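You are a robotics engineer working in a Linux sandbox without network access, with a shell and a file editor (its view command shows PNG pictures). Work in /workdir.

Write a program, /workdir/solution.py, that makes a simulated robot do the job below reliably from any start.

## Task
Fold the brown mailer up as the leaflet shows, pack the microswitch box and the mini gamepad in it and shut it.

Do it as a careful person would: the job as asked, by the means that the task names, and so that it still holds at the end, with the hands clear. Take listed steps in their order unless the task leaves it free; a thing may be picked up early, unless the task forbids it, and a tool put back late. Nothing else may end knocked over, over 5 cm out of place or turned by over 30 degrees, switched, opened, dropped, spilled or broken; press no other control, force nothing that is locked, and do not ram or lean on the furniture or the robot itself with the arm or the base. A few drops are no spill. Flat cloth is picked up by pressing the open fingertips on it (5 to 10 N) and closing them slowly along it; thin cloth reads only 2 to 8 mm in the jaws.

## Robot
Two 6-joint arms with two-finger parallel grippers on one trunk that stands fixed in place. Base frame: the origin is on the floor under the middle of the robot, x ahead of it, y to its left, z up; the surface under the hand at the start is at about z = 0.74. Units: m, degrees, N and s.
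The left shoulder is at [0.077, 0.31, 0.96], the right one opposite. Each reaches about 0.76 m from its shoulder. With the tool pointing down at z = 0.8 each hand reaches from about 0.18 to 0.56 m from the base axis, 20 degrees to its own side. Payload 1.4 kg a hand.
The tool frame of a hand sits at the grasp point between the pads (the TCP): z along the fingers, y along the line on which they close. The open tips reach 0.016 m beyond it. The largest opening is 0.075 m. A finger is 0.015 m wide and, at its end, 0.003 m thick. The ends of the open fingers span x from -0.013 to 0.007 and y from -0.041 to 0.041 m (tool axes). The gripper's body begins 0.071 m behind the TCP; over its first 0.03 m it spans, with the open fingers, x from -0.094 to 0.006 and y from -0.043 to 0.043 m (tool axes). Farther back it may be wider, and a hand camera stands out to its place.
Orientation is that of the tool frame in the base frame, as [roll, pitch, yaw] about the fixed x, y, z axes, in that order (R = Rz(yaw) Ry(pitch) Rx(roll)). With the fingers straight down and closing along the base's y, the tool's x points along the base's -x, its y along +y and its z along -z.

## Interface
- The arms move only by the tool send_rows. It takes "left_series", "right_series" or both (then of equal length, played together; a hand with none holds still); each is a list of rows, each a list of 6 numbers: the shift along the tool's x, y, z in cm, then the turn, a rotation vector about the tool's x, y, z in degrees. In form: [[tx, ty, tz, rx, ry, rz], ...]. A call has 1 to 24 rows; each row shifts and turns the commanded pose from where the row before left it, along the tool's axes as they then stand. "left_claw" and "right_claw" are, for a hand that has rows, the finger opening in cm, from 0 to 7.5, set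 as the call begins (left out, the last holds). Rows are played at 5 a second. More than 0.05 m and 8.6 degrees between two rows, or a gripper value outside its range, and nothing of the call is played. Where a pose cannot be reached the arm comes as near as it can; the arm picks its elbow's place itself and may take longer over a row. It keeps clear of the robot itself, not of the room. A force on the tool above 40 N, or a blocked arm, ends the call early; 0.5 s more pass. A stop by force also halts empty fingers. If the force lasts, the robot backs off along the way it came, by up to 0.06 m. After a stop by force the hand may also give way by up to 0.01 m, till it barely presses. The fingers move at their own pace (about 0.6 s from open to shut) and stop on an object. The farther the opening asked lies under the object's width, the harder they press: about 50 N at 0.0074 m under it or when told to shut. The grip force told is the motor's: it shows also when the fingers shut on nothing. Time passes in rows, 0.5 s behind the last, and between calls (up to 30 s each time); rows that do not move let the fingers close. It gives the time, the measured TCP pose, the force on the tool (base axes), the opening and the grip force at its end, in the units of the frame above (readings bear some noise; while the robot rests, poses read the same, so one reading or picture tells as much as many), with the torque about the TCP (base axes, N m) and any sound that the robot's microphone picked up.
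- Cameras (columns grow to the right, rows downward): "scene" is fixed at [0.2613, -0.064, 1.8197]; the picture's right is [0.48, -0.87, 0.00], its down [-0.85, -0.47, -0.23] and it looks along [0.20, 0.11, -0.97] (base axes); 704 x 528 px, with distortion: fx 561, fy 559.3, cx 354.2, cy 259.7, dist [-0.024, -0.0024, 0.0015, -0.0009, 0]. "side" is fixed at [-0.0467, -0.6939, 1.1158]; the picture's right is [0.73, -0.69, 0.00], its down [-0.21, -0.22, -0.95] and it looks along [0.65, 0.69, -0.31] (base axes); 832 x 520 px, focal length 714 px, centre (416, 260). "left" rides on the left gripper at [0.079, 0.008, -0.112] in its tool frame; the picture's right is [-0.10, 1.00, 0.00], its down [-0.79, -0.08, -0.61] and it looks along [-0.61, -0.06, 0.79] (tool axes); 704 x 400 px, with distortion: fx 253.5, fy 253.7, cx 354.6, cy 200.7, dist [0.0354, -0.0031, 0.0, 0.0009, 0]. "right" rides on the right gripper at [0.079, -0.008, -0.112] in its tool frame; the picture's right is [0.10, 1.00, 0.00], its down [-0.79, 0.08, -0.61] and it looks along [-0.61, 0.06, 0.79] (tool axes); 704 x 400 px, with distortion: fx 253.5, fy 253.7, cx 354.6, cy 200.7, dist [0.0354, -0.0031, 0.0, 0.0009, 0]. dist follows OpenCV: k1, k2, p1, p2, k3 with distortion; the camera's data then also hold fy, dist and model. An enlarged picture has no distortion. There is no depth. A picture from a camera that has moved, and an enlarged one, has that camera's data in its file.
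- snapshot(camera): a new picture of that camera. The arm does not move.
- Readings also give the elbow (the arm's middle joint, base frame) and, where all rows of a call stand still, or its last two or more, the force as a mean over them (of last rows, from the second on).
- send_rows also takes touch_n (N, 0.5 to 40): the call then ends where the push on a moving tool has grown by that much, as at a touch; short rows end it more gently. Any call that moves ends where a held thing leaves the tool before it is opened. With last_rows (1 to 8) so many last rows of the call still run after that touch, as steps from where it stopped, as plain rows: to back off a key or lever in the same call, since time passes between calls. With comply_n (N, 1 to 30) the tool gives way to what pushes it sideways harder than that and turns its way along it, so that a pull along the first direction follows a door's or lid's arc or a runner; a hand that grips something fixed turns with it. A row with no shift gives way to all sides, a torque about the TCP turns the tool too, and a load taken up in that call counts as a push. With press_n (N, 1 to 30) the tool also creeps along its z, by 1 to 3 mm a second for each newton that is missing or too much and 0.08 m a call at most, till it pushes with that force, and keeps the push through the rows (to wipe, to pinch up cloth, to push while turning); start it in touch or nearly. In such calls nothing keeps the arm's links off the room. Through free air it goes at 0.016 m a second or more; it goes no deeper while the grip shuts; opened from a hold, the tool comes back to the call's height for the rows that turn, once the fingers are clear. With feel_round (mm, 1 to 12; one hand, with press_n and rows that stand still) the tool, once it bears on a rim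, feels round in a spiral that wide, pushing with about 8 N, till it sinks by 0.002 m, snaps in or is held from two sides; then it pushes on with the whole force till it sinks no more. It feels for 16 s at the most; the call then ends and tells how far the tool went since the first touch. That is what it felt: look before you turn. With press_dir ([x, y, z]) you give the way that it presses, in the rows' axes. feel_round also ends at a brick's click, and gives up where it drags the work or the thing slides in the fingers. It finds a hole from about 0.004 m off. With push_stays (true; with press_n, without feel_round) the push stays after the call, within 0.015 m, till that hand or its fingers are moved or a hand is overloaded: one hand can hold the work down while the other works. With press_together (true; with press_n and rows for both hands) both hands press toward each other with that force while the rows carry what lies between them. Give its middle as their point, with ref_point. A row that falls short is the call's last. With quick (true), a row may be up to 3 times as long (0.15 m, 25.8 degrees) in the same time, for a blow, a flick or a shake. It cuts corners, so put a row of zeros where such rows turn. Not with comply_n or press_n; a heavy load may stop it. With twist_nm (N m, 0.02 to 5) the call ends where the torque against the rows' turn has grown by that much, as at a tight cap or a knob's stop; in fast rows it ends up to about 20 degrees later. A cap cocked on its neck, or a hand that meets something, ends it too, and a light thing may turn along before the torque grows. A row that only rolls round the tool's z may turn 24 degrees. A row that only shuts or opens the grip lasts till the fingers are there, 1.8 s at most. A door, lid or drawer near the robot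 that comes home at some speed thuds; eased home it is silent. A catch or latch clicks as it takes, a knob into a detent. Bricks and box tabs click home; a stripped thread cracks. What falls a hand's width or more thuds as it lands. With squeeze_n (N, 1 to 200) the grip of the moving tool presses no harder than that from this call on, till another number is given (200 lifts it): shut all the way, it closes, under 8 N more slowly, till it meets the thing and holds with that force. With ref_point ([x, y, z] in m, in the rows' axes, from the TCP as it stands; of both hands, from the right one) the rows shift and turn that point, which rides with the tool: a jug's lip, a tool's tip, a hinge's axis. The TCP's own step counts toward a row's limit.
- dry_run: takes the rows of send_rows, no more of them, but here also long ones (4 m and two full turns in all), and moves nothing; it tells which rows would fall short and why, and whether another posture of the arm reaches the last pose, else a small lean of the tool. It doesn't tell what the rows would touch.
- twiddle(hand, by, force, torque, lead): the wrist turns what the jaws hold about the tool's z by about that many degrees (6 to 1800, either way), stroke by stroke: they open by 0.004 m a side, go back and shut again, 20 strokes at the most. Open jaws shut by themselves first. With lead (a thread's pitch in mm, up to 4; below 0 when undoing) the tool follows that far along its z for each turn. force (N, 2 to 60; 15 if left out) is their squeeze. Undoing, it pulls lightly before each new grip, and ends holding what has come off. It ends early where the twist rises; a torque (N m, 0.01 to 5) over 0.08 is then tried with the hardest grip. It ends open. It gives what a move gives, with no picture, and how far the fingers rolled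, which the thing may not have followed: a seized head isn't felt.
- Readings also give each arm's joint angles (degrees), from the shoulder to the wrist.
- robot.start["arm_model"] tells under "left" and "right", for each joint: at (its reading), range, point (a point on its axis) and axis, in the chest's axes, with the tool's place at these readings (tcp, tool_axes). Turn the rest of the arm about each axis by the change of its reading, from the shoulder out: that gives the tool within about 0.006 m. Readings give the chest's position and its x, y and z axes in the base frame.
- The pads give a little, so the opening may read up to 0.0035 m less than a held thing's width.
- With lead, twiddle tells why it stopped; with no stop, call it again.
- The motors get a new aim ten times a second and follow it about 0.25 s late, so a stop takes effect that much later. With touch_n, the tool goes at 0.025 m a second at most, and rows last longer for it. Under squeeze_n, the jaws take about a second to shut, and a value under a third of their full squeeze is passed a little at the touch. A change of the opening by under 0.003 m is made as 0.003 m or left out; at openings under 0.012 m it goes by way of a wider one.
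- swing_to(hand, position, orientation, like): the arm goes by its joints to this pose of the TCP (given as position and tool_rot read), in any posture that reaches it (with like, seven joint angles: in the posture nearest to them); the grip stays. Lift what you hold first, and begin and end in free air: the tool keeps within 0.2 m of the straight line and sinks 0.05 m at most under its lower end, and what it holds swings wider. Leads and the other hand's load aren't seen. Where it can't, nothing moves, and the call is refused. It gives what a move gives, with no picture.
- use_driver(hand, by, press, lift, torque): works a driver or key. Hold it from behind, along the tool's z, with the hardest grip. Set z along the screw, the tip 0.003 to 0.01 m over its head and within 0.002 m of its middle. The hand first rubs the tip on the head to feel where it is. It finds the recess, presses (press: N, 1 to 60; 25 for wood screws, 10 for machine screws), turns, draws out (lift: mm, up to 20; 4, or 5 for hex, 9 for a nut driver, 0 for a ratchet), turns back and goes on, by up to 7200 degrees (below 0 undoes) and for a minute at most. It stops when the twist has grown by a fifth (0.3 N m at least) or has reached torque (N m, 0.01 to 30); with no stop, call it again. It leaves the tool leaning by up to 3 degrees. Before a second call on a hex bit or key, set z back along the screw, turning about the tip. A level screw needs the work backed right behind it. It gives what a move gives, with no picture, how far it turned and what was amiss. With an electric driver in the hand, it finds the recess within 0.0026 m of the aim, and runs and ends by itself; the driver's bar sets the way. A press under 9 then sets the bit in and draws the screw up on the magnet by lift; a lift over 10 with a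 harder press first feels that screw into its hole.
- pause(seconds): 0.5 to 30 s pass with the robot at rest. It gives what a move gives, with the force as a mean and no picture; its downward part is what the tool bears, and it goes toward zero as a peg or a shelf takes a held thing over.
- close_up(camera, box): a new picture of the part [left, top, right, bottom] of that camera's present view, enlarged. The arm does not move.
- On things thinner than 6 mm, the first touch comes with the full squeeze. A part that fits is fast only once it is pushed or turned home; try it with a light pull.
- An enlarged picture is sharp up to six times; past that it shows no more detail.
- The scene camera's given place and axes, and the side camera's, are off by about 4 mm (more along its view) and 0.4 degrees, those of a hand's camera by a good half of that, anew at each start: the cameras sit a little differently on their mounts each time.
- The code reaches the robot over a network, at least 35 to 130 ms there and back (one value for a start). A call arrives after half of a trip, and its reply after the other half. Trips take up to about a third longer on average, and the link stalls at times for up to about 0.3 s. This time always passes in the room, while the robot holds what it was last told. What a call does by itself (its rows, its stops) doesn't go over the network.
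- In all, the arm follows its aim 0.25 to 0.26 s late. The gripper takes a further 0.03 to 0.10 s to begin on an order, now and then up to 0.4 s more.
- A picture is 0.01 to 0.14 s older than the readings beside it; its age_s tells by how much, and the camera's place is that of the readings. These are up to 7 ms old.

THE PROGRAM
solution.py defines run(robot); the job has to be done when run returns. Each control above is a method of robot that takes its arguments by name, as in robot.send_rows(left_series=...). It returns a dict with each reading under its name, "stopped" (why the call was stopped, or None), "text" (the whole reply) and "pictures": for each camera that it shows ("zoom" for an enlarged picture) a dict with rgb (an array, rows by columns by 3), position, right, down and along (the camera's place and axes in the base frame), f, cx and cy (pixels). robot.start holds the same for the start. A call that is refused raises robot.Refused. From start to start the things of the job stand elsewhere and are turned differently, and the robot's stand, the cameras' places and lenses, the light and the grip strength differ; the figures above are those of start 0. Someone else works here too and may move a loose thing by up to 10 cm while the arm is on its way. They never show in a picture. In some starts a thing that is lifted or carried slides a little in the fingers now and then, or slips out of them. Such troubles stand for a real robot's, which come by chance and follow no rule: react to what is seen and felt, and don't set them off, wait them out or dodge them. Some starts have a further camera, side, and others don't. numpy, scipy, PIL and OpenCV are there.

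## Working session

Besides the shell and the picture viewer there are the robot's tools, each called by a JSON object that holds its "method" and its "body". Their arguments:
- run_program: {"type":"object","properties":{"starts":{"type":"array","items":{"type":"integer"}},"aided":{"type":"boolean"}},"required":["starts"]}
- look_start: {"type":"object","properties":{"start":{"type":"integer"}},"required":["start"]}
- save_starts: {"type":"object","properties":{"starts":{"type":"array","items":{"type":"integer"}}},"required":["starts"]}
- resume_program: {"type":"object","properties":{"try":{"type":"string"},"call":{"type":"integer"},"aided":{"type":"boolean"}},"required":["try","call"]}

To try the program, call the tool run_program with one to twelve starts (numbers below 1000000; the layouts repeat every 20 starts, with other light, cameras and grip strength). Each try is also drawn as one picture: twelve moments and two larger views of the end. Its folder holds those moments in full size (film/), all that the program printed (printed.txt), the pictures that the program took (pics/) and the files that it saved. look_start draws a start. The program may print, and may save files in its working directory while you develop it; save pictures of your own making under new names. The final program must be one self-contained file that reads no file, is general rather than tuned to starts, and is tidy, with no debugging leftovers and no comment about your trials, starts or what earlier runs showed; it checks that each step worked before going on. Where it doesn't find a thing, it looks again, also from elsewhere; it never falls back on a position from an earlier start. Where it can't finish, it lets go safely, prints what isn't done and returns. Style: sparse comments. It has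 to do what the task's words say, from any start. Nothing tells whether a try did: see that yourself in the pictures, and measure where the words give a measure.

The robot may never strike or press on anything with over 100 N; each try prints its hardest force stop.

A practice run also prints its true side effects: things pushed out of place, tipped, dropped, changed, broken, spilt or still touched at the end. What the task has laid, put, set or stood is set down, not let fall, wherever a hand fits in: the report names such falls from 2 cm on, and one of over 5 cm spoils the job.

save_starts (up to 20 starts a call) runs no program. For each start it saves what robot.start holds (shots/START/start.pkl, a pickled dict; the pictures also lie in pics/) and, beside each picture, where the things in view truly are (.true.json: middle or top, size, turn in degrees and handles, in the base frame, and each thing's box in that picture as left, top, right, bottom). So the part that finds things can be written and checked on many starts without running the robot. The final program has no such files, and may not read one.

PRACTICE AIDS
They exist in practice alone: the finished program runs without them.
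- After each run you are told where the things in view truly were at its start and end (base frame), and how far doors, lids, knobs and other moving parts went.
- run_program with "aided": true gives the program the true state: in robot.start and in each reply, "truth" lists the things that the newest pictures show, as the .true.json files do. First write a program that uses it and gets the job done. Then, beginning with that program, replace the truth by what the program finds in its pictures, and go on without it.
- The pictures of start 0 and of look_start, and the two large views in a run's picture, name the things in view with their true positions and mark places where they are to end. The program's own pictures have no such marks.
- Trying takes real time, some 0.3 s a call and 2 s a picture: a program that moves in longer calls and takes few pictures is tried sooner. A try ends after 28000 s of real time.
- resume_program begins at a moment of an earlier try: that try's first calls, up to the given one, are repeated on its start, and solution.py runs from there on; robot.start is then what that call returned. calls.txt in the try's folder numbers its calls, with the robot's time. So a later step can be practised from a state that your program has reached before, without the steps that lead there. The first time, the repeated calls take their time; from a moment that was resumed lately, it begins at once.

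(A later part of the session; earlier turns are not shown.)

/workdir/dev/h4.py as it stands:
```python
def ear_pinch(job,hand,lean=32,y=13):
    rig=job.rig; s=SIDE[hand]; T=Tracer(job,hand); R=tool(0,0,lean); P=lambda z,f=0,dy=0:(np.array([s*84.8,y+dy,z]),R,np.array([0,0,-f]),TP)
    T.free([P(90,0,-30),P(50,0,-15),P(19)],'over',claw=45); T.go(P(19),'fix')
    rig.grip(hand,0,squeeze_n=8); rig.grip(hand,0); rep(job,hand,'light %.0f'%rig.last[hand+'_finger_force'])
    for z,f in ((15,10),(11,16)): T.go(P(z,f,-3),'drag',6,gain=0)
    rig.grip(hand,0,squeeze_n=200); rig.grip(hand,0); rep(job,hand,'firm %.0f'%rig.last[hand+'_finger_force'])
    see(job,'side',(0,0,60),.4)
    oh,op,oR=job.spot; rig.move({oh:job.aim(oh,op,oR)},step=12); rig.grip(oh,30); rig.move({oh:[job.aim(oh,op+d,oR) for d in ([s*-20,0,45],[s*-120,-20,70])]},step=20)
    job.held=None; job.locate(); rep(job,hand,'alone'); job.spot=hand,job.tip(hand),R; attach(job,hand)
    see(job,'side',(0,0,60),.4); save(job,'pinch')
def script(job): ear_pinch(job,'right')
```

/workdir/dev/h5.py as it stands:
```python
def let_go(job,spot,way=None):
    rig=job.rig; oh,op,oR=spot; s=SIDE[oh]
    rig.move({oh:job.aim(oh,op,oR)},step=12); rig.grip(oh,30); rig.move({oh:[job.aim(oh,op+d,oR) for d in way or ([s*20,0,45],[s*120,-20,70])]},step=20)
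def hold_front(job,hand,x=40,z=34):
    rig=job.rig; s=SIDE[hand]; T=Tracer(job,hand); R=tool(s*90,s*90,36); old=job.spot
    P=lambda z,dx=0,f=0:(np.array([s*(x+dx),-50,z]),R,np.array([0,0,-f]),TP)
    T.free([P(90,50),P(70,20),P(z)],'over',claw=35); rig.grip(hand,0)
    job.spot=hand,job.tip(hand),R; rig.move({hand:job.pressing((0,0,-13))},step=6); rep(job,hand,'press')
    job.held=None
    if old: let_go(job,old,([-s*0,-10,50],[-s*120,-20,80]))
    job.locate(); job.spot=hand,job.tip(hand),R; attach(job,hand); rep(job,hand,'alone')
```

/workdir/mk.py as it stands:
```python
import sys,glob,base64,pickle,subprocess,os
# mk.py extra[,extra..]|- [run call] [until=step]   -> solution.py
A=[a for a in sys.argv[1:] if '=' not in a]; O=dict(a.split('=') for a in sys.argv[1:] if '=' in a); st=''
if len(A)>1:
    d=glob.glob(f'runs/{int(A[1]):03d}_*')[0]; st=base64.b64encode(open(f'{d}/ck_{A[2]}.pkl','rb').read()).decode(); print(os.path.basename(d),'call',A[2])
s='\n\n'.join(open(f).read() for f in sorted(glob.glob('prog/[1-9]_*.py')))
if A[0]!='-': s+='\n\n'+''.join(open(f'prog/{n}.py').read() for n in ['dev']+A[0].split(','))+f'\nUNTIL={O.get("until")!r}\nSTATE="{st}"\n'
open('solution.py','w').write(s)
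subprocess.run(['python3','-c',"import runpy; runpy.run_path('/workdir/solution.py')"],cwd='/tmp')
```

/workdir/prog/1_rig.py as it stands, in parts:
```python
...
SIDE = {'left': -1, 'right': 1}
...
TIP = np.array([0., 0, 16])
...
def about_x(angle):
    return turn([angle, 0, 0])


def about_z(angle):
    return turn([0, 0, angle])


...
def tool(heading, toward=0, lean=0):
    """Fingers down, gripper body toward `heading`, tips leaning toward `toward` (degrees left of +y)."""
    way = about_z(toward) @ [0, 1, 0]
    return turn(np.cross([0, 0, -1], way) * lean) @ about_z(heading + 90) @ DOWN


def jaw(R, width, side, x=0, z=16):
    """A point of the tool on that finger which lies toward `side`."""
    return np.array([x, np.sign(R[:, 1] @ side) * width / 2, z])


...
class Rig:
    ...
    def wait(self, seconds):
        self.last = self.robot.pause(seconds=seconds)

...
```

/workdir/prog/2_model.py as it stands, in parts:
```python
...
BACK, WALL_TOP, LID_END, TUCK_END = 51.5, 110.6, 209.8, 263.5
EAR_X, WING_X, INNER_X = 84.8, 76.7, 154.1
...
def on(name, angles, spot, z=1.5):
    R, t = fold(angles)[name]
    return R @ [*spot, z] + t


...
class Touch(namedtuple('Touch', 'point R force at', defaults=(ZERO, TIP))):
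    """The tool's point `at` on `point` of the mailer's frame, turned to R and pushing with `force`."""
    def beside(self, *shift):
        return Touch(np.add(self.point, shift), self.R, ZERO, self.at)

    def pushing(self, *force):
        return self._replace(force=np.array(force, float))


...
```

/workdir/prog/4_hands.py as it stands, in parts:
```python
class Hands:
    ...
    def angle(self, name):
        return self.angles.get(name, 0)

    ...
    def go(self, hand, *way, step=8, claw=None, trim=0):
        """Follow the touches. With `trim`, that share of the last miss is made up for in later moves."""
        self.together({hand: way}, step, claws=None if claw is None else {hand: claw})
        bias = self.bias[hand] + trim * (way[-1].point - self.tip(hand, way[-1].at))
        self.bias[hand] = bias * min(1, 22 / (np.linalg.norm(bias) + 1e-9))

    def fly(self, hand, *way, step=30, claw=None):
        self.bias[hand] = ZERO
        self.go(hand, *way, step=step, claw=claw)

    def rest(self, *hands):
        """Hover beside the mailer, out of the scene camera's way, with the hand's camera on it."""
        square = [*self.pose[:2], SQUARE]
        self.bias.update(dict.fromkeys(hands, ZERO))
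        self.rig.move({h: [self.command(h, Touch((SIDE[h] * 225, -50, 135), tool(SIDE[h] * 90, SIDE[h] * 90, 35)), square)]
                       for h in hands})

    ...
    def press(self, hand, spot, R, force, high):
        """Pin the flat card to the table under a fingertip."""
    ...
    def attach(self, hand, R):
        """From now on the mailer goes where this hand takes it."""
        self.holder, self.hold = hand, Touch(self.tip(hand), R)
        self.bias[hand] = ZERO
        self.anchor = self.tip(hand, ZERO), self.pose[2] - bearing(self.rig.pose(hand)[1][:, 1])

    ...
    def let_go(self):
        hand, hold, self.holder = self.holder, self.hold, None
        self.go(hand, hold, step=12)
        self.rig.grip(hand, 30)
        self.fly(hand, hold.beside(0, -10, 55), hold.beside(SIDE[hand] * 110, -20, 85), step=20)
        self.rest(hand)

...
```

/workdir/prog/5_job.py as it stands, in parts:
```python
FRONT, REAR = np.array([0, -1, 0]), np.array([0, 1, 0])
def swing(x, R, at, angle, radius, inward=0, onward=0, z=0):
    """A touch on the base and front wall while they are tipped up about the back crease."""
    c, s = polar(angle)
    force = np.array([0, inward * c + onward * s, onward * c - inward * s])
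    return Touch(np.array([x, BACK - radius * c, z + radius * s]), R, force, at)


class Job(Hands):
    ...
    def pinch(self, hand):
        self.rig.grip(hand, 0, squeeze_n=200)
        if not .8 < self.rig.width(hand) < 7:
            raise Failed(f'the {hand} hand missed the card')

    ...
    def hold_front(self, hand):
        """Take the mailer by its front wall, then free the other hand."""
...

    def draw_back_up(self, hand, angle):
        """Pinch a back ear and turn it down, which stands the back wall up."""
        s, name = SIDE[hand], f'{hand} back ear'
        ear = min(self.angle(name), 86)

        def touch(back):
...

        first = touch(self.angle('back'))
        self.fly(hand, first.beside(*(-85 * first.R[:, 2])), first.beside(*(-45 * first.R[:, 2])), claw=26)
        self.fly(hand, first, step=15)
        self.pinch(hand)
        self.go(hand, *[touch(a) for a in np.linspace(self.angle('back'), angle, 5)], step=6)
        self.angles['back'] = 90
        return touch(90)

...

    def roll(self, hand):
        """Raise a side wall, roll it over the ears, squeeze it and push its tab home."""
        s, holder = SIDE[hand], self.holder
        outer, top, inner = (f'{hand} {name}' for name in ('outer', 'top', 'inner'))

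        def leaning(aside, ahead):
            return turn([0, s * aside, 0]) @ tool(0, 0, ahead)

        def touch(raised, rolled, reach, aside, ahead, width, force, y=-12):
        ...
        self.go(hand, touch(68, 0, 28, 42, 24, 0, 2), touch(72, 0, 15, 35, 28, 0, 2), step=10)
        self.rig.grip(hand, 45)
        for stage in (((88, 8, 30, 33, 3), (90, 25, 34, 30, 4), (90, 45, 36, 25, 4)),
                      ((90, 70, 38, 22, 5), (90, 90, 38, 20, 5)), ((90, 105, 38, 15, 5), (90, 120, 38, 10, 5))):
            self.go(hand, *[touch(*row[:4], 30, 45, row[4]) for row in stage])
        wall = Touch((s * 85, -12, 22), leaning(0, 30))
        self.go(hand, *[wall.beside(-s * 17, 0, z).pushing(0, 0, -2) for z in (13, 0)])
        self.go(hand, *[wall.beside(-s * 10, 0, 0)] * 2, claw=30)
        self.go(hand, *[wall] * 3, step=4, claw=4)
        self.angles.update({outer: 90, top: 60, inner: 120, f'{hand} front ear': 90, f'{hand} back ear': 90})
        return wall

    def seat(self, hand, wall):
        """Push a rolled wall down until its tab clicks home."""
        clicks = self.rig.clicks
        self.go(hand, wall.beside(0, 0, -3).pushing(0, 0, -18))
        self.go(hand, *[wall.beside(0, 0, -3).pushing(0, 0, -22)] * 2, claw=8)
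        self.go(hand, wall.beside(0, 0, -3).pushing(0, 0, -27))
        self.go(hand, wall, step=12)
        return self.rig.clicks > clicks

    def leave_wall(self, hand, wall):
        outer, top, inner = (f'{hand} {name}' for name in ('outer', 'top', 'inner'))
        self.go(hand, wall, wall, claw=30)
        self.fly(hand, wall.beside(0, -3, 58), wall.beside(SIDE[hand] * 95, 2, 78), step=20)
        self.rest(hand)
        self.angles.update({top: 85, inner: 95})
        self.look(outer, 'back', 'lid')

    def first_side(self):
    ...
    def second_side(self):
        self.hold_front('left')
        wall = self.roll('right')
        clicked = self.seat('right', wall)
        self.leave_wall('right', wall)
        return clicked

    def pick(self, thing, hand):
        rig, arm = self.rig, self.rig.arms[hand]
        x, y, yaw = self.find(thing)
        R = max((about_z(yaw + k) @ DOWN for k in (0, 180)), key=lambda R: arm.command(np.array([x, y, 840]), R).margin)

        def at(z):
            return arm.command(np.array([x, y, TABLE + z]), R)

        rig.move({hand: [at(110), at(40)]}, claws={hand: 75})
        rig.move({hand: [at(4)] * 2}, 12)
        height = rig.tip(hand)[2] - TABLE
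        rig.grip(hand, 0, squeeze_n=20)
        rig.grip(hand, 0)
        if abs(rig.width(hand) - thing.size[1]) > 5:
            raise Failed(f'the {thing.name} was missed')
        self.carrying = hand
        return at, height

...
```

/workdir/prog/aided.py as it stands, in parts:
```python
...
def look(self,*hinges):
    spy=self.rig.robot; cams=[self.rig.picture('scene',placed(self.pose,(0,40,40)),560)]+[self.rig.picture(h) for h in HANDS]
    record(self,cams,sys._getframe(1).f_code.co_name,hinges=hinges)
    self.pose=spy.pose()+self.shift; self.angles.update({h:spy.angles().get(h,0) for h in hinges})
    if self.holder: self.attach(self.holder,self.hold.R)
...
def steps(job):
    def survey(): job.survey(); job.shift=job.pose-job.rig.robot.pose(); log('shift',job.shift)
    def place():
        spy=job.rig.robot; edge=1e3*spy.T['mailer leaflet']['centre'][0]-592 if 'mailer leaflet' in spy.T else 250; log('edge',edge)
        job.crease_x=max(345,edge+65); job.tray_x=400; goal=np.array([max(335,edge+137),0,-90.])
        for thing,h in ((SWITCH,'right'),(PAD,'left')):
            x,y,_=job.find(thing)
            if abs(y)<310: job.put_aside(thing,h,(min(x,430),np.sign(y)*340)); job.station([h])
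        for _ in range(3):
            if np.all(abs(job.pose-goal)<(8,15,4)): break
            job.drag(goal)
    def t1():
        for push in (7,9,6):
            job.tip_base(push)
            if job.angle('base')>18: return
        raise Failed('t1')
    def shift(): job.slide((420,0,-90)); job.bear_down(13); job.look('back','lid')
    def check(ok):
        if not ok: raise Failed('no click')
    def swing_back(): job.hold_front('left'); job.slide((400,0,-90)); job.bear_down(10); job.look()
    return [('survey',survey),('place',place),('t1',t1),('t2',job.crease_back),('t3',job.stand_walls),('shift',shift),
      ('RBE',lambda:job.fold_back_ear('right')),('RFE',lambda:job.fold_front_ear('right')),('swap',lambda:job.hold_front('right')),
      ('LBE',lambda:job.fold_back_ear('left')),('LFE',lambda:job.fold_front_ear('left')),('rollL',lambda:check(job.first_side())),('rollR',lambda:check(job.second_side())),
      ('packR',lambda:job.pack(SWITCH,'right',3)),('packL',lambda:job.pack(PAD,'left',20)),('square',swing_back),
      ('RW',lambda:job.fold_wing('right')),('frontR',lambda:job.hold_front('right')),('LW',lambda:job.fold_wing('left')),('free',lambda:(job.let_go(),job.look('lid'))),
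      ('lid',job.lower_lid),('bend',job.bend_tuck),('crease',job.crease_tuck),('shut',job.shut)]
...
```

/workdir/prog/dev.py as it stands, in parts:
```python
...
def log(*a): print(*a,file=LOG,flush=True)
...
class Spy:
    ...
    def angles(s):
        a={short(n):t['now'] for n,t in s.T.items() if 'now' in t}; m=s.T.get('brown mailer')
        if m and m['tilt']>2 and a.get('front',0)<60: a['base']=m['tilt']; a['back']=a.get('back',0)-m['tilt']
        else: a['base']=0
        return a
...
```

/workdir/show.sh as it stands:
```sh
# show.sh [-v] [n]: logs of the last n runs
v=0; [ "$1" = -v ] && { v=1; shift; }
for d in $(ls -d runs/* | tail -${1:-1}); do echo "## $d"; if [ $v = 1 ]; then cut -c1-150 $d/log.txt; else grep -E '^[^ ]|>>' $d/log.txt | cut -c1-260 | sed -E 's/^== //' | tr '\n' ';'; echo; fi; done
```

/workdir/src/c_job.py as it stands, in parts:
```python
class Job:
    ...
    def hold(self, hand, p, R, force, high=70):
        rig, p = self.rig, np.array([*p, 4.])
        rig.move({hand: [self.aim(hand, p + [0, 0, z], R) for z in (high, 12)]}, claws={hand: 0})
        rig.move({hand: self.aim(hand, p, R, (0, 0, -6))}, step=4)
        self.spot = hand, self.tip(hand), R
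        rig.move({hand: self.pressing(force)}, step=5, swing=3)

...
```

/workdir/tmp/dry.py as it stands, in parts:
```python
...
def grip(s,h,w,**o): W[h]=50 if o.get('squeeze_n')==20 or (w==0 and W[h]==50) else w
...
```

```bash
cd /workdir
tail -n 22 runs/047*/log.txt | cut -c1-170; echo; tail -n 18 runs/049*/log.txt | cut -c1-170; echo; tail -n 14 runs/060*/log.txt | cut -c1-150; grep -n "def roll" -A42 dev/h3.py dev/h4.py dev/h5.py | tail -n 22 | cut -c1-190
```

```text
low l [-235  -30    8] e [ 0  3 -1] F [-1  5 -4] w0 back=87 bearR=91 fearR=91 front=89 lid=1 | 0.403 0.000 -92
lifted r [89.  4. 36.] F [0. 0. 1.] w2 back=87 bearR=90 fearR=90 front=89 lid=1 | 0.400 -0.003 -93 tilt 1
under l [-200  -30    6] e [ 8 -2  3] F [-3  5 -2] w0 back=87 bearR=90 fearL=79 fearR=90 front=89 | 0.400 -0.003 -93 tilt 1
16 l [-209   -7   35] e [ 4 -1  1] F [ 1 -2  1] w0 back=87 bearR=91 fearL=79 fearR=91 front=89 innerL=2 outerL=5 topL=3 | 0.399 -0.007 -92 tilt 2
down r [82.  9. 15.] F [  1.   2. -18.] w3 back=87 bearR=90 fearL=79 fearR=90 front=89 innerL=4 outerL=8 topL=5 | 0.393 -0.008 -93
60 l [-144  -21   95] e [-4  2 -2] F [ 2 -6  3] w0 back=88 bearR=90 fearR=90 front=88 innerL=7 outerL=54 topL=10 | 0.393 -0.009 -93
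72 l [-127  -39  117] e [-2 -2 -2] F [ 1 -5  2] w0 back=88 bearL=87 bearR=90 fearL=87 fearR=90 front=88 innerL=4 outerL=70 topL=6 | 0.394 -0.009 -93
45 l [-61 -17  94] e [4 4 5] F [ 2 -1  0] w45 back=88 bearL=90 bearR=90 fearL=90 fearR=90 front=88 innerL=12 outerL=90 topL=31 | 0.394 -0.009 -93
90 l [-44 -17  67] e [8 4 8] F [ 0 -1 -3] w45 back=88 bearL=90 bearR=90 fearL=90 fearR=90 front=88 innerL=11 outerL=90 topL=88 | 0.394 -0.009 -93
120 l [-47 -17  45] e [14  2  6] F [ 2  5 -4] w45 back=88 bearL=89 bearR=90 fearL=89 fearR=90 front=88 innerL=44 outerL=89 topL=99 | 0.394 -0.008 -93
140 l [-68 -12  22] e [-2  2 -2] F [-2 -3 -2] w45 back=88 bearL=89 bearR=90 fearL=89 fearR=90 front=88 innerL=42 outerL=88 topL=98 | 0.394 -0.008 -93
== checkpoint straddleL 125 294.4 back=88 bearL=89 bearR=90 fearL=89 fearR=90 front=88 innerL=42 outerL=88 topL=98 | 0.394 -0.008 -93
half l [-75 -12  22] e [1 1 1] F [0 0 1] w28 back=88 bearL=90 bearR=90 fearL=90 fearR=90 front=88 innerL=57 outerL=90 topL=99 | 0.394 -0.009 -93
shut l [-85 -12  22] e [0 2 0] F [-1  0 -2] w9 back=88 bearL=90 bearR=91 fearL=90 fearR=91 front=89 innerL=112 outerL=90 topL=68 | 0.394 -0.009 -93
push 19 l [-85 -12  19] e [-3  0 -4] F [  0   1 -18] w9 back=88 bearL=90 bearR=91 fearL=90 fearR=91 front=89 innerL=111 outerL=90 topL=69 | 0.394 -0.009 -93
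   >> heard: click
push 19 l [-85 -12  19] e [-1  2 -1] F [ -1   0 -21] w9 back=88 bearL=90 bearR=91 fearL=90 fearR=91 front=89 innerL=100 outerL=90 topL=80 | 0.394 -0.009 -93
ease l [-85 -12  22] e [-1  2  1] F [-4 -2  0] w9 back=89 bearL=90 bearR=91 fearL=90 fearR=91 front=89 innerL=100 outerL=90 topL=80 | 0.394 -0.009 -93
open l [-85 -12  22] e [0 1 1] F [-1  1  0] w30 back=89 bearL=89 bearR=91 fearL=89 fearR=91 front=89 innerL=99 outerL=90 topL=80 | 0.394 -0.009 -93
away l [-180  -10  100] e [0 1 2] F [-3 -3  2] w30 back=89 bearR=91 fearL=89 fearR=91 front=89 outerL=90 topL=80 | 0.394 -0.009 -93
== checkpoint rollL 134 307.9 back=89 bearR=91 fearL=89 fearR=91 front=89 outerL=90 topL=80 | 0.394 -0.009 -93
== checkpoint end 134 307.9 back=89 bearR=91 fearL=89 fearR=91 front=89 outerL=90 topL=80 | 0.394 -0.009 -93

down l [-39. -52.  36.] F [  5.   4. -18.] w2 back=90 fearL=90 fearR=83 front=91 innerL=99 innerR=5 lid=-1 outerL=90 outerR=8 topL=80 topR=5 | 0.418 -0.004 -91
60 r [144 -21  95] e [ 3  4 -1] F [-2 -4  2] w0 back=88 bearR=85 fearL=90 fearR=87 front=91 innerL=99 innerR=7 outerL=90 outerR=55 topL=80 topR=8 | 0.418 -0.004 -91
72 r [127 -39 117] e [ 2 -1 -3] F [-1 -3  1] w0 back=88 bearR=87 fearL=90 fearR=88 front=91 innerL=99 innerR=4 outerL=90 outerR=72 topL=80 topR=5 | 0.418 -0.004 -91
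45 r [ 61 -17  94] e [-6  3  5] F [-3  2 -2] w45 back=88 bearR=90 fearL=90 fearR=90 front=91 innerL=99 innerR=12 outerL=90 outerR=90 topL=80 topR=28 | 0.418 -0.004 -91
90 r [ 44 -17  67] e [-9  1  7] F [-2  4 -4] w46 back=88 bearR=90 fearL=90 fearR=90 front=91 innerL=99 innerR=11 outerL=90 outerR=90 topL=80 topR=85 | 0.418 -0.005 -91
120 r [ 47 -17  45] e [-13   1   5] F [-3  5 -5] w46 back=88 bearR=90 fearL=90 fearR=90 front=91 innerL=99 innerR=38 outerL=90 outerR=90 topL=80 topR=99 | 0.418 -0.005 -9
140 r [ 68 -12  22] e [-1  3 -2] F [-2  0 -3] w45 back=88 bearR=89 fearL=90 fearR=90 front=91 innerL=99 innerR=40 outerL=90 outerR=90 topL=80 topR=98 | 0.418 -0.005 -91
== checkpoint straddleR 153 351.7 back=88 bearR=89 fearL=90 fearR=90 front=91 innerL=99 innerR=40 outerL=90 outerR=90 topL=80 topR=98 | 0.418 -0.005 -91
half r [ 75 -12  22] e [-1  2  0] F [ 1 -1  0] w30 back=88 bearR=90 fearL=90 fearR=90 front=91 innerL=99 innerR=54 outerL=90 outerR=90 topL=80 topR=99 | 0.418 -0.005 -91
shut r [ 85 -12  22] e [-2  2 -2] F [ 1 -1 -2] w9 back=88 bearR=90 fearL=90 fearR=90 front=91 innerL=99 innerR=110 outerL=90 outerR=90 topL=80 topR=70 | 0.419 -0.004 -91
   >> heard: click
push 13 r [ 85 -12  19] e [ 1  0 -4] F [ -2   4 -17] w9 back=88 bearR=90 fearL=90 fearR=90 front=91 innerL=99 innerR=100 outerL=90 outerR=90 topL=80 topR=80 | 0.419 -0.00
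push 15 r [ 85 -12  19] e [ 2  1 -2] F [ -2   2 -21] w9 back=89 bearR=90 fearL=90 fearR=90 front=91 innerL=99 innerR=96 outerL=90 outerR=90 topL=80 topR=84 | 0.419 -0.004
ease r [ 85 -12  22] e [-1  1  1] F [-3  2  0] w9 back=89 bearR=90 fearL=90 fearR=90 front=91 innerL=99 innerR=95 outerL=90 outerR=90 topL=80 topR=85 | 0.419 -0.005 -91
open r [ 85 -12  22] e [-1  2  0] F [-1  1  0] w30 back=89 bearR=89 fearL=90 fearR=89 front=91 innerL=99 innerR=94 outerL=90 outerR=90 topL=80 topR=85 | 0.419 -0.005 -91
away r [180 -10 100] e [-1  1  1] F [ 3 -4  2] w30 back=89 fearL=90 fearR=89 front=91 innerL=99 innerR=94 outerL=90 outerR=90 topL=80 topR=85 | 0.419 -0.005 -91
== checkpoint rollR 162 365.3 back=89 fearL=90 fearR=89 front=91 innerL=99 innerR=94 outerL=90 outerR=90 topL=80 topR=85 | 0.419 -0.005 -91
== checkpoint end 162 365.3 back=89 fearL=90 fearR=89 front=91 innerL=99 innerR=94 outerL=90 outerR=90 topL=80 topR=85 | 0.419 -0.005 -91

  roll l(-61 -17 94)e(2 4 4)F(4 2 -2)w45 LBE=91 LFE=90 LI=13 LO=90 LT=30
  roll l(-44 -17 67)e(7 3 8)F(2 0 -4)w45 LBE=96 LI=44 LT=63
  roll l(-47 -17 45)e(9 3 5)F(0 2 -5)w45 LI=78
  roll l(-68 -12 22)e(-2 2 2)F(-1 -1 -2)w45 LBE=89 LI=82 LO=88 LT=59
  roll l(-75 -12 22)e(-1 1 3)F(-1 -1 0)w30 LI=104 LT=53
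  roll l(-85 -12 22)e(-1 1 4)F(-1 0 -2)w9 LI=123 LO=90 LT=55
  roll l(-85 -12 19)e(-4 0 0)F(1 1 -15)w9 
  roll l(-85 -12 19)e(-4 1 0)F(0 2 -22)w9 back=76 LT=57
  roll l(-85 -12 19)e(-4 0 1)F(2 2 -22)w9 
  roll l(-85 -12 22)e(-2 1 3)F(2 2 1)w9 
  roll l(-85 -12 22)e(-7 0 1)F(0 2 0)w30 LI=117 LT=43
  roll l(-180 -10 100)e(-1 0 3)F(-3 -4 0)w30 LBE=76 LFE=86 LI=72 LO=51 LT=32
ERR Failed('no click') [('<lambda>', 1170), ('check', 1166)]
end back=77 front=89 LBE=76 LFE=86 LI=72 LO=51 LT=32 lid=1 RBE=76 RFE=79 |427 -3 -91
dev/h3.py-15-    R=RR(48,0); up=job.aim(hh,hp+[0,0,26],hR); down=job.pressing((0,0,-16)); pose=job.pose.copy()
dev/h3.py-16-    T.free([(np.array([s*235,-30,z]),R,O3,TP) for z in (60,8)],'low',claw=0)
dev/h3.py-17-    rig.move({hh:[job.aim(hh,hp,hR,(0,0,-4)),up]},step=10); rep(job,hh,'lifted')
dev/h3.py-18-    T.free((np.array([s*200,-30,6]),R,O3,TP),'under',step=8)
dev/h3.py-19-    T.go([C(a,0,44,48,0,0,1.5,-30) for a in (8,16)],16,8,gain=0)
dev/h3.py-20-    rig.move({hh:[job.aim(hh,hp,hR,(0,0,-4)),down]},step=10); follow(job); rep(job,hh,'down')
dev/h3.py-21-    T.go([C(a,0,44,48,a/3,0,1.8,-30+a/4) for a in (25,35,45,60)],60,10,gain=0)
dev/h3.py-22-    T.go([C(68,0,28,42,24,0,2),C(72,0,15,35,28,0,2)],72,10,gain=0); rig.grip(hand,45)
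dev/h3.py-23-    T.go([C(88,8,30,33,30,45,3),C(90,25,34,30,30,45,4),C(90,45,36,25,30,45,4)],45,8,gain=0)
dev/h3.py-24-    T.go([C(90,70,38,22,30,45,5),C(90,90,38,20,30,45,5)],90,8,gain=0)
dev/h3.py-25-    T.go([C(90,105,38,15,30,45,5),C(90,120,38,10,30,45,5)],120,8,gain=0)
dev/h3.py-26-    R=RR(0,30); T.go([(np.array([s*68,-12,z]),R,np.array([0,0,-2.]),TP) for z in (35,22)],140,8,gain=0)
dev/h3.py-27-    save(job,'straddle'+N)
dev/h3.py-28-    T.go([(np.array([s*75,-12,22]),R,O3,TP)]*2,'half',8,claw=30,gain=0)
dev/h3.py-29-    T.go([(np.array([s*85,-12,22]),R,O3,TP)]*3,'shut',4,claw=8,gain=0)
dev/h3.py-30-    for f in (15,22): T.go([(np.array([s*85,-12,19]),R,np.array([0,0,-f]),TP)],'push %.0f'%(rig.last[hand+'_finger_force']),8,gain=0)
dev/h3.py-31-    see(job,'scene',(0,0,60),.4)
dev/h3.py-32-    T.go([(np.array([s*85,-12,22]),R,O3,TP)],'ease',12,gain=0)
dev/h3.py-33-    T.go([(np.array([s*85,-12,22]),R,O3,TP)]*2,'open',8,claw=30,gain=0)
dev/h3.py-34-    T.go([(np.array([s*85,-15,80]),R,O3,TP),(np.array([s*180,-10,100]),R,O3,TP)],'away',20,gain=0)
dev/h3.py-35-    see(job,'scene',(0,0,60),.4); save(job,'roll'+N)
dev/h3.py-36-def script(job): shift(job,[0,40,0]); raise_back(job,'right'); save(job,'raised'); roll(job,'right')
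```

```bash
cd /workdir
tail -n 16 runs/059*/log.txt | cut -c1-150; grep -n "def pinch\|def wiggle\|def ears\|def both" -A14 dev/h3.py dev/h4.py | cut -c1-200 | head -40
```

```text
  fold_flap l(-114 31 26)e(2 5 6)F(2 -3 2)w0 front=52 LBE=7 RBE=99 RO=2 |413 -10 -81
  fold_flap l(-94 16 24)e(-3 -1 -2)F(1 -5 2)w0 RBE=109 |402 -22 -72
  fold_flap l(-73 25 29)e(23 21 7)F(7 1 3)w0 base=3 LBE=1 LW=7 RBE=123 |401 -53 -61
   >> the left forearm leant on something, up to 6 N
  fold_flap l(-55 38 29)e(7 -9 -16)F(8 6 -5)w0 LW=14 lid=-8 RBE=139 RO=4 |397 -85 -47
   >> the left forearm leant on something, up to 6 N
  fold_flap l(-105 21 25)e(0 -2 0)F(0 2 -2)w0 back=84 base=0 LW=7 lid=-3 RBE=133 |400 -75 -52
  fold_flap l(-165 -9 95)e(-1 -2 3)F(-1 -2 5)w0 
== 141 LBE t243 RBE=131 RO=2
  fold_flap l(-131 -64 41)e(1 1 0)F(5 0 -4)w0 front=46 LFE=-7 |402 -72 -54
  fold_flap l(-112 -31 50)e(-7 -6 -4)F(5 2 -2)w0 LFE=-1
  fold_flap l(-94 -14 47)e(-7 0 -5)F(4 1 -1)w0 
  fold_flap l(-70 -19 50)e(-3 4 -3)F(2 -1 0)w0 
   >> left hand out of reach, approached as far as the arm can: row 3 (row 3: the arm would meet the other arm; short by 0.006 m and 0.0 degrees)
ERR Failed('an arm was stopped on its way') [('<lambda>', 1170), ('fold_front_ear', 815), ('fold_flap', 789), ('go', 537), ('together', 1121), ('toget
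end back=84 front=46 LBE=1 LFE=-1 LW=7 lid=-2 RBE=130 RFE=80 RO=2 |402 -70 -55
```

```bash
cd /workdir; python3 - <<'E'
s=open('prog/5_job.py').read()
a=s.index("    def draw_back_up"); b=s.index("    def roll(")
s=s[:a]+'''    def draw_back_up(self, hand):
        """Pinch a back ear and turn it down, which stands the back wall up; it then springs back only a little."""
        s, name = SIDE[hand], f'{hand} back ear'
        ear = min(self.angle(name), 90)

        def touch(back):
            point = on(name, {'back': back, name: ear}, (s * (EAR_X + 24), BACK + 35))
            return Touch(point, about_x(back - 90) @ about_z(s * (90 - ear)) @ tool(0, 0, 45))

        first = touch(self.angle('back'))
        self.fly(hand, first.beside(*(-85 * first.R[:, 2])), first.beside(*(-45 * first.R[:, 2])), claw=26)
        self.fly(hand, first, step=15)
        self.pinch(hand)
        self.go(hand, *[touch(a) for a in np.linspace(self.angle('back'), 101, 5)], step=6)
        self.rig.wait(10)
        self.rig.grip(hand, 18)

    def pinch_ears(self, hand):
        """Take both ears of one side in one grip, so that one hand keeps the front and back walls upright."""
        touch = Touch((SIDE[hand] * (EAR_X + 1), 5, 13), tool(0, 0, 36))
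        self.draw_back_up(hand)
        self.go(self.holder, self.hold._replace(R=about_x(-3) @ self.hold.R).pushing(0, 2, -13))
        self.go(hand, touch.beside(0, 0, 12), touch, trim=.7)
        self.go(hand, touch)
        self.pinch(hand)
        self.go(hand, touch.pushing(0, 0, -14), step=6)
        self.let_go()
        self.attach(hand, touch.R)
        self.angles.update(front=88, back=88)
        self.look('front', 'back')

'''+s[b:]
a=s.index("        self.go(hand, *[wall] * 3, step=4, claw=4)"); b=s.index("    def pick(")
s=s[:a]+'''        clicks = self.rig.clicks
        self.go(hand, *[wall] * 3, step=4, claw=8)
        for force in (15, 22, 28):
            if self.rig.clicks == clicks or force < 25:
                self.go(hand, wall.beside(0, 0, -3).pushing(0, 0, -force))
        self.go(hand, wall, step=12)
        self.go(hand, wall, wall, claw=30)
        self.fly(hand, wall.beside(0, -3, 58), wall.beside(s * 95, 2, 78), step=20)
        self.rest(hand)
        self.angles.update({outer: 90, top: 85, inner: 95, f'{hand} front ear': 90, f'{hand} back ear': 90})
        self.look(outer, 'back', 'lid')
        return self.rig.clicks > clicks

'''+s[b:]
open('prog/5_job.py','w').write(s)
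s=open('prog/aided.py').read()
s=s.replace("('swap',lambda:job.hold_front('right'))","('ears',lambda:job.pinch_ears('right'))").replace("check(job.first_side())","check(job.roll('left'))").replace("('rollR',lambda:check(job.second_side()))","('frontL',lambda:job.hold_front('left')),('rollR',lambda:check(job.roll('right')))")
open('prog/aided.py','w').write(s)
E
python3 mk.py aided 66 113 until=rollR
```

```text
066_start7 call 113
```

{"method": "resume_program", "body": {"try": "066_start7", "call": 113, "aided": true}}

```text
start 7: the program ran to its end; ended at 415 s after 64 calls; force stops 0; side effects: mailer right front ear is still touched; mailer right back ear is still touched; picture: runs/069_start7/film.png
truly, at the start (base frame, m): brown mailer middle [0.412, -0.028, 0.741], turned -83.0 degrees; microswitch box middle [0.514, -0.332, 0.748], turned -22.0 degrees; brown mailer inside top [0.416, -0.027, 0.743], turned -83.0 degrees; mini gamepad middle [0.439, 0.347, 0.748], turned -146.0 degrees; brown mailer right front ear middle [0.347, -0.145, 0.741], turned to -0.0 degrees (shut 90.0, open 0.0); brown mailer front wall middle [0.332, -0.038, 0.741], turned to 0.0 degrees (shut 90.0, open 0.0); brown mailer right outer wall middle [0.428, -0.145, 0.741], turned to -0.0 degrees (shut 90.0, open 0.0); brown mailer right wall top middle [0.432, -0.177, 0.741], turned to -0.0 degrees (shut 90.0, open 0.0); brown mailer right inner wall middle [0.436, -0.209, 0.741], turned to -0.0 degrees (shut 90.0, open 0.0); brown mailer left front ear middle [0.32, 0.069, 0.741], turned to -0.0 degrees (shut 90.0, open 0.0); brown mailer right back ear middle [0.505, -0.124, 0.741], turned to 0.0 degrees (shut 90.0, open 0.0); brown mailer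 back wall middle [0.493, -0.017, 0.741], turned to -0.0 degrees (shut 90.0, open 0.0); brown mailer left outer wall middle [0.397, 0.089, 0.741], turned to -0.0 degrees (shut 90.0, open 0.0); brown mailer left wall top middle [0.393, 0.122, 0.741], turned to -0.0 degrees (shut 90.0, open 0.0); brown mailer left back ear middle [0.477, 0.089, 0.741], turned to 0.0 degrees (shut 90.0, open 0.0); brown mailer right lid wing middle [0.584, -0.105, 0.741], turned to 0.0 degrees (shut 90.0, open 0.0)
truly, at the end (base frame, m): brown mailer middle [0.412, -0.009, 0.741], turned -87.0 degrees; microswitch box middle [0.514, -0.332, 0.748], turned -22.0 degrees; brown mailer inside top [0.416, -0.009, 0.743], turned -87.0 degrees; mini gamepad middle [0.439, 0.347, 0.748], turned -146.0 degrees; brown mailer right front ear middle [0.389, -0.095, 0.769], turned to 90.2 degrees (shut 90.0, open 0.0); brown mailer right back ear middle [0.45, -0.092, 0.773], turned to 89.7 degrees (shut 90.0, open 0.0); brown mailer right outer wall middle [0.418, -0.127, 0.742], turned to 0.8 degrees (shut 90.0, open 0.0); brown mailer right wall top middle [0.419, -0.16, 0.742], turned to -0.0 degrees (shut 90.0, open 0.0); brown mailer front wall middle [0.362, -0.011, 0.771], turned to 92.6 degrees (shut 90.0, open 0.0); brown mailer right inner wall middle [0.421, -0.192, 0.743], turned to -0.0 degrees (shut 90.0, open 0.0); brown mailer back wall middle [0.468, -0.006, 0.771], turned to 81.6 degrees (shut 90.0, open 0.0); brown mailer right lid wing middle [0.484, -0.104, 0.849], turned to 0.1 degrees (shut 90.0, open 0.0); brown mailer lid middle [0.48, -0.006, 0.849], turned to 0.1 degrees (shut 90.0, open 0.0); brown mailer left inner wall middle [0.404, 0.172, 0.754], turned to -0.7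 degrees (shut 90.0, open 0.0); brown mailer left wall top middle [0.405, 0.142, 0.743], turned to 19.8 degrees (shut 90.0, open 0.0); brown mailer left back ear middle [0.441, 0.077, 0.773], turned to 91.2 degrees (shut 90.0, open 0.0)
truly, parts that move: brown mailer right front ear turns from 90 (shut) to 0 (open) degrees: -0 at the start, -0 to 172 on the way, 90.2 at the end; brown mailer front wall turns from 90 (shut) to 0 (open) degrees: 0 at the start, 0 to 92.8 on the way, 92.6 at the end; brown mailer right outer wall turns from 90 (shut) to 0 (open) degrees: -0 at the start, -0 to 1.5 on the way, 0.8 at the end; brown mailer right wall top turns from 90 (shut) to 0 (open) degrees: -0 at the start, -0 to -0 on the way, -0 at the end; brown mailer right inner wall turns from 90 (shut) to 0 (open) degrees: -0 at the start, -0 to -0 on the way, -0 at the end; brown mailer left front ear turns from 90 (shut) to 0 (open) degrees: -0 at the start, -0 to 85.3 on the way, 48.4 at the end; brown mailer right back ear turns from 90 (shut) to 0 (open) degrees: 0 at the start, 0 to 172 on the way, 89.7 at the end; brown mailer back wall turns from 90 (shut) to 0 (open) degrees: -0 at the start, -0 to 89.6 on the way, 81.6 at the end
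```

```bash
cd /workdir; sh show.sh -v
```

```text
## runs/069_start7
  draw_back_up r(85 20 83)e(0 4 -3)F(0 2 -1)w26 back=62 front=90 RBE=89 RFE=89 |423 -2 -90
  draw_back_up r(85 40 42)e(0 2 -3)F(-3 3 -1)w26 
  draw_back_up r(85 21 31)e(-2 5 -2)F(-1 2 -9)w2 back=90
  pinch_ears l(-35 -53 27)e(0 1 0)F(1 -1 -12)w2 back=81 front=93 RFE=85
  pinch_ears r(86 5 13)e(0 2 -3)F(-4 6 -3)w18 
  pinch_ears r(86 5 13)e(1 0 -1)F(-1 2 -2)w18 
  pinch_ears r(86 5 13)e(2 -1 -1)F(-1 2 -13)w2 RBE=91 RFE=91
  let_go l(-35 -53 27)e(1 1 0)F(-1 -3 0)w2 
  let_go l(-145 -73 112)e(0 2 3)F(-2 -6 1)w30 
== 131 ears t335 
  fold_flap l(-131 69 32)e(0 0 -4)F(2 -2 -3)w0 
  fold_flap l(-112 29 27)e(0 1 2)F(2 -2 3)w0 LBE=44
  fold_flap l(-88 15 24)e(-1 0 0)F(0 2 -1)w0 LBE=87
  fold_flap l(-64 34 35)e(2 1 1)F(5 6 -3)w0 LBE=132
  fold_flap l(-50 62 28)e(5 10 9)F(3 5 -2)w0 LBE=172 RBE=89 RFE=89 |426 0 -92
  fold_flap l(-101 19 26)e(1 2 0)F(1 4 -2)w0 LBE=91
  fold_flap l(-161 -11 96)e(0 0 2)F(-2 0 5)w0 
== 142 LBE t356 
  fold_flap l(-131 -64 43)e(1 -2 -3)F(1 0 -3)w0 
  fold_flap l(-109 -31 50)e(-1 3 -2)F(0 4 -3)w0 LFE=31
  fold_flap l(-89 -15 47)e(2 5 1)F(2 2 0)w0 LFE=73
  fold_flap l(-63 -22 48)e(23 6 3)F(8 -4 -1)w0 LFE=81
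  fold_flap l(-56 -46 26)e(38 -4 1)F(11 3 -4)w0 RBE=92 RFE=93 |426 -9 -90
  fold_flap l(-101 -20 50)e(1 3 4)F(-2 -4 0)w0 
  fold_flap l(-181 -20 90)e(2 4 6)F(-2 3 2)w0 
== 153 LFE t370 
  roll l(-235 -30 8)e(2 2 0)F(-3 5 -4)w0 
  roll r(81 7 40)e(0 0 4)F(0 -1 4)w2 RFE=91 |420 -7 -89
  roll l(-200 -30 6)e(2 3 3)F(1 -2 1)w0 LFE=47 RBE=90
  roll l(-209 -7 35)e(3 3 1)F(2 -2 4)w0 LI=6 LT=6
  roll r(81 7 14)e(0 0 -1)F(-4 4 -15)w2 LI=10 LO=2 LT=12 RO=2 |417 -9 -90
  roll l(-144 -21 95)e(-3 3 -6)F(0 -4 0)w0 LI=-1 LT=20
  roll l(-127 -39 117)e(-4 0 -5)F(-1 -5 2)w0 LO=0
  roll l(-61 -17 94)e(-3 12 4)F(-1 -1 0)w46 
  roll l(-44 -17 67)e(18 18 19)F(0 1 -2)w46 
  roll l(-47 -17 45)e(24 9 12)F(-1 -2 -2)w46 
  roll l(-68 -12 22)e(5 2 -1)F(-1 -2 -3)w46 LFE=75
  roll l(-75 -12 22)e(1 0 1)F(0 0 1)w30 LFE=85
  roll l(-85 -12 22)e(2 -1 2)F(0 0 1)w7 
  roll l(-85 -12 19)e(0 -3 4)F(0 -4 -10)w7 LFE=82
  roll l(-85 -12 19)e(0 -7 7)F(2 -4 -14)w7 
  roll l(-85 -12 19)e(1 -6 11)F(-1 -9 -14)w7 
  roll l(-85 -12 22)e(4 1 6)F(-1 -3 5)w7  |412 -9 -87
  roll l(-85 -12 22)e(3 1 4)F(0 -2 1)w30 LFE=69
  roll l(-180 -10 100)e(1 3 3)F(-4 -5 1)w30 LFE=48
ERR Failed('no click') [('<lambda>', 1171), ('check', 1167)]
end back=82 front=93 LBE=91 LFE=48 LI=-1 LT=20 RBE=90 RFE=90 RO=1 |412 -9 -87
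```

```bash
cd /workdir
cat > prog/x.py <<'E'
def steps(job):
    self=job
    def A(): a=job.rig.robot.angles(); log('   hinge',a['back']+a['base'],a['back'],a['lid'],a['right back ear'],a['right outer'])
    def c():
        R = tool(90, 60, 30)
        edge, face = jaw(R, 9, REAR, 0, 3), jaw(R, 4, REAR)
        self.fly('left', Touch((-150, 170, 130), tool(-90, -80, 38)))
        job.pin = tuple(self.press('left', (-40, 243), tool(-90, -80, 38), (0, -1, -12), 35))
        start = self.angle('base')
        self.fly('right', swing(45, R, edge, start, 162).beside(20, -20, 40), claw=0)
        self.go('right', swing(45, R, edge, start, 162).beside(0, -10, 0),
                *[swing(45, R, edge, a, 162, 3, a / 35) for a in (40, 50, 65, 80) if a > start], step=12)
        self.go('right', *[swing(45, R, face, a, r, 0, force) for a, r, force in
                           ((92, 146, 2.4), (105, 140, 2.4), (115, 122, 2.9), (124, 100, 3.5))], step=12); A()
    def d():
        R = tool(90, 60, 30); face=jaw(R, 4, REAR); R2=tool(90,20,22)
        self.go('right',swing(45,R,face,130,80,0,4),swing(45,R2,TIP,135,66,0,5)); A()
        for a,f in ((139,10),(143,15),(146,20),(150,25),(152,30)):
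            self.go('right',*[swing(45,R2,TIP,a,66,.15*f,f)]*2); A()
        job.rig.robot.snapshot(camera='side')
        self.rig.wait(8); A()
        clear = swing(45, R, face, 65, 150)
        self.go('right',swing(45,R2,TIP,140,66,0,10),*[swing(45, R, face, a, r, 0, force) for a, r, force in
                           ((135, 80, 4), (122, 105, 2), (110, 130, 1), (95, 146, .5), (80, 146, 0))],
                clear, clear.beside(60, -25, 20), step=15); A()
    return [(0,0)]*3+[('c',c),('d',d)]
E
python3 mk.py aided,x 58 59
```

```text
058_start7 call 59
```

{"method": "resume_program", "body": {"try": "058_start7", "call": 59, "aided": true}}

```text
start 7: the program ran to its end; ended at 117 s after 13 calls; force stops 0; side effects: mailer is still touched; mailer front is still touched; picture: runs/070_start7/film.png
truly, at the start (base frame, m): brown mailer middle [0.412, -0.028, 0.741], turned -83.0 degrees; microswitch box middle [0.514, -0.332, 0.748], turned -22.0 degrees; brown mailer inside top [0.416, -0.027, 0.743], turned -83.0 degrees; mini gamepad middle [0.439, 0.347, 0.748], turned -146.0 degrees; brown mailer right front ear middle [0.347, -0.145, 0.741], turned to -0.0 degrees (shut 90.0, open 0.0); brown mailer front wall middle [0.332, -0.038, 0.741], turned to 0.0 degrees (shut 90.0, open 0.0); brown mailer right outer wall middle [0.428, -0.145, 0.741], turned to -0.0 degrees (shut 90.0, open 0.0); brown mailer right wall top middle [0.432, -0.177, 0.741], turned to -0.0 degrees (shut 90.0, open 0.0); brown mailer right inner wall middle [0.436, -0.209, 0.741], turned to -0.0 degrees (shut 90.0, open 0.0); brown mailer left front ear middle [0.32, 0.069, 0.741], turned to -0.0 degrees (shut 90.0, open 0.0); brown mailer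 right back ear middle [0.505, -0.124, 0.741], turned to 0.0 degrees (shut 90.0, open 0.0); brown mailer back wall middle [0.493, -0.017, 0.741], turned to -0.0 degrees (shut 90.0, open 0.0); brown mailer left outer wall middle [0.397, 0.089, 0.741], turned to -0.0 degrees (shut 90.0, open 0.0); brown mailer left wall top middle [0.393, 0.122, 0.741], turned to -0.0 degrees (shut 90.0, open 0.0); brown mailer left back ear middle [0.477, 0.089, 0.741], turned to 0.0 degrees (shut 90.0, open 0.0); brown mailer right lid wing middle [0.584, -0.105, 0.741], turned to 0.0 degrees (shut 90.0, open 0.0)
truly, at the end (base frame, m): brown mailer middle [0.473, -0.007, 0.781], turned -80.0 degrees; microswitch box middle [0.514, -0.332, 0.748], turned -22.0 degrees; brown mailer inside top [0.469, -0.008, 0.779], turned -80.0 degrees; mini gamepad middle [0.439, 0.347, 0.748], turned -146.0 degrees; brown mailer tuck flap middle [0.593, 0.014, 0.742], turned to 0.3 degrees (shut 90.0, open 0.0); brown mailer front wall middle [0.546, 0.006, 0.803], turned to -31.8 degrees (shut 90.0, open 0.0); brown mailer lid middle [0.518, 0.001, 0.742], turned to 35.8 degrees (shut 90.0, open 0.0); brown mailer right front ear middle [0.564, -0.1, 0.802], turned to 0.1 degrees (shut 90.0, open 0.0); brown mailer right lid wing middle [0.536, -0.096, 0.742], turned to 0.1 degrees (shut 90.0, open 0.0); brown mailer right outer wall middle [0.493, -0.124, 0.781], turned to 0.1 degrees (shut 90.0, open 0.0); brown mailer back wall middle [0.446, -0.012, 0.759], turned to 139.0 degrees (shut 90.0, open 0.0); brown mailer right back ear middle [0.462, -0.118, 0.757], turned to -8.3 degrees (shut 90.0, open 0.0); brown mailer left front ear middle [0.526, 0.111, 0.802], turned to 0.0 degrees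 (shut 90.0, open 0.0); brown mailer right wall top middle [0.499, -0.156, 0.781], turned to -0.0 degrees (shut 90.0, open 0.0); brown mailer left lid wing middle [0.501, 0.098, 0.742], turned to 0.3 degrees (shut 90.0, open 0.0); brown mailer right inner wall middle [0.505, -0.187, 0.781], turned to -0.0 degrees (shut 90.0, open 0.0)
truly, parts that move: brown mailer right front ear turns from 90 (shut) to 0 (open) degrees: -0 at the start, -0 to 0.1 on the way, 0.1 at the end; brown mailer front wall turns from 90 (shut) to 0 (open) degrees: 0 at the start, -31.8 to 3.4 on the way, -31.8 at the end; brown mailer right outer wall turns from 90 (shut) to 0 (open) degrees: -0 at the start, -0 to 0.4 on the way, 0.1 at the end; brown mailer right wall top turns from 90 (shut) to 0 (open) degrees: -0 at the start, -0 to -0 on the way, -0 at the end; brown mailer right inner wall turns from 90 (shut) to 0 (open) degrees: -0 at the start, -0 to -0 on the way, -0 at the end; brown mailer left front ear turns from 90 (shut) to 0 (open) degrees: -0 at the start, -0 to -0 on the way, 0 at the end; brown mailer right back ear turns from 90 (shut) to 0 (open) degrees: 0 at the start, -8.6 to 0.1 on the way, -8.3 at the end; brown mailer back wall turns from 90 (shut) to 0 (open) degrees: -0 at the start, -0 to 140.9 on the way, 139 at the end
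```

```bash
cd /workdir; sh show.sh -v
```

```text
## runs/070_start7
  c l(-150 170 130)e(3 1 -1)F(1 8 1)w0 base=28 |351 3 -92
  press l(-40 243 12)e(0 0 -4)F(1 6 -1)w0 
  press l(-40 243 4)e(2 1 -4)F(1 1 -8)w0 
  press l(-42 242 8)e(-3 -1 0)F(-1 -8 -12)w0 
  c r(65 -112 116)e(-2 2 -1)F(1 -3 3)w0 
  c r(45 23 160)e(-2 -4 0)F(-5 7 1)w0 back=-7 base=80 front=3 lid=7
  c r(45 107 83)e(3 -17 -13)F(-3 6 -3)w0 back=-5 base=130 lid=4
   hinge 125.4 -4.599999999999994 4.4 0.1 0.3
== 66 c t107 
  d r(45 98 47)e(5 -33 -26)F(-4 2 -6)w0 base=141 lid=6
   hinge 135.8 -5.199999999999989 5.5 -1.2 0.1
  d r(45 101 43)e(6 -36 -22)F(-2 2 -8)w0 back=-11 base=149 front=1 lid=11 RBE=-3
   hinge 137.8 -11.199999999999989 11.3 -3.2 0.0
  d r(45 104 40)e(4 -35 -24)F(1 1 -13)w0 base=151 front=-2
   hinge 139.4 -11.599999999999994 10.8 -4.5 0.0
  d r(45 106 37)e(4 -38 -25)F(-1 5 -18)w0 back=-14 base=154 front=-9 lid=13 RBE=-6
   hinge 140.3 -13.699999999999989 13.2 -6.2 0.0
  d r(45 109 33)e(5 -43 -23)F(-1 4 -20)w0 back=-22 base=163 front=-24 lid=21 |355 1 -91
   hinge 140.9 -22.099999999999994 21.3 -6.9 0.1
   >> stopped in row 4 (right hand): the arm was blocked (hand on something outside); the commanded pose is now the measured one
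ERR Failed('an arm was stopped on its way') [('d', 1203), ('go', 537), ('together', 1122), ('together', 532), ('move', 251)]
end back=-36 base=175 front=-32 lid=36 RBE=-9 |372 -25 -80
```

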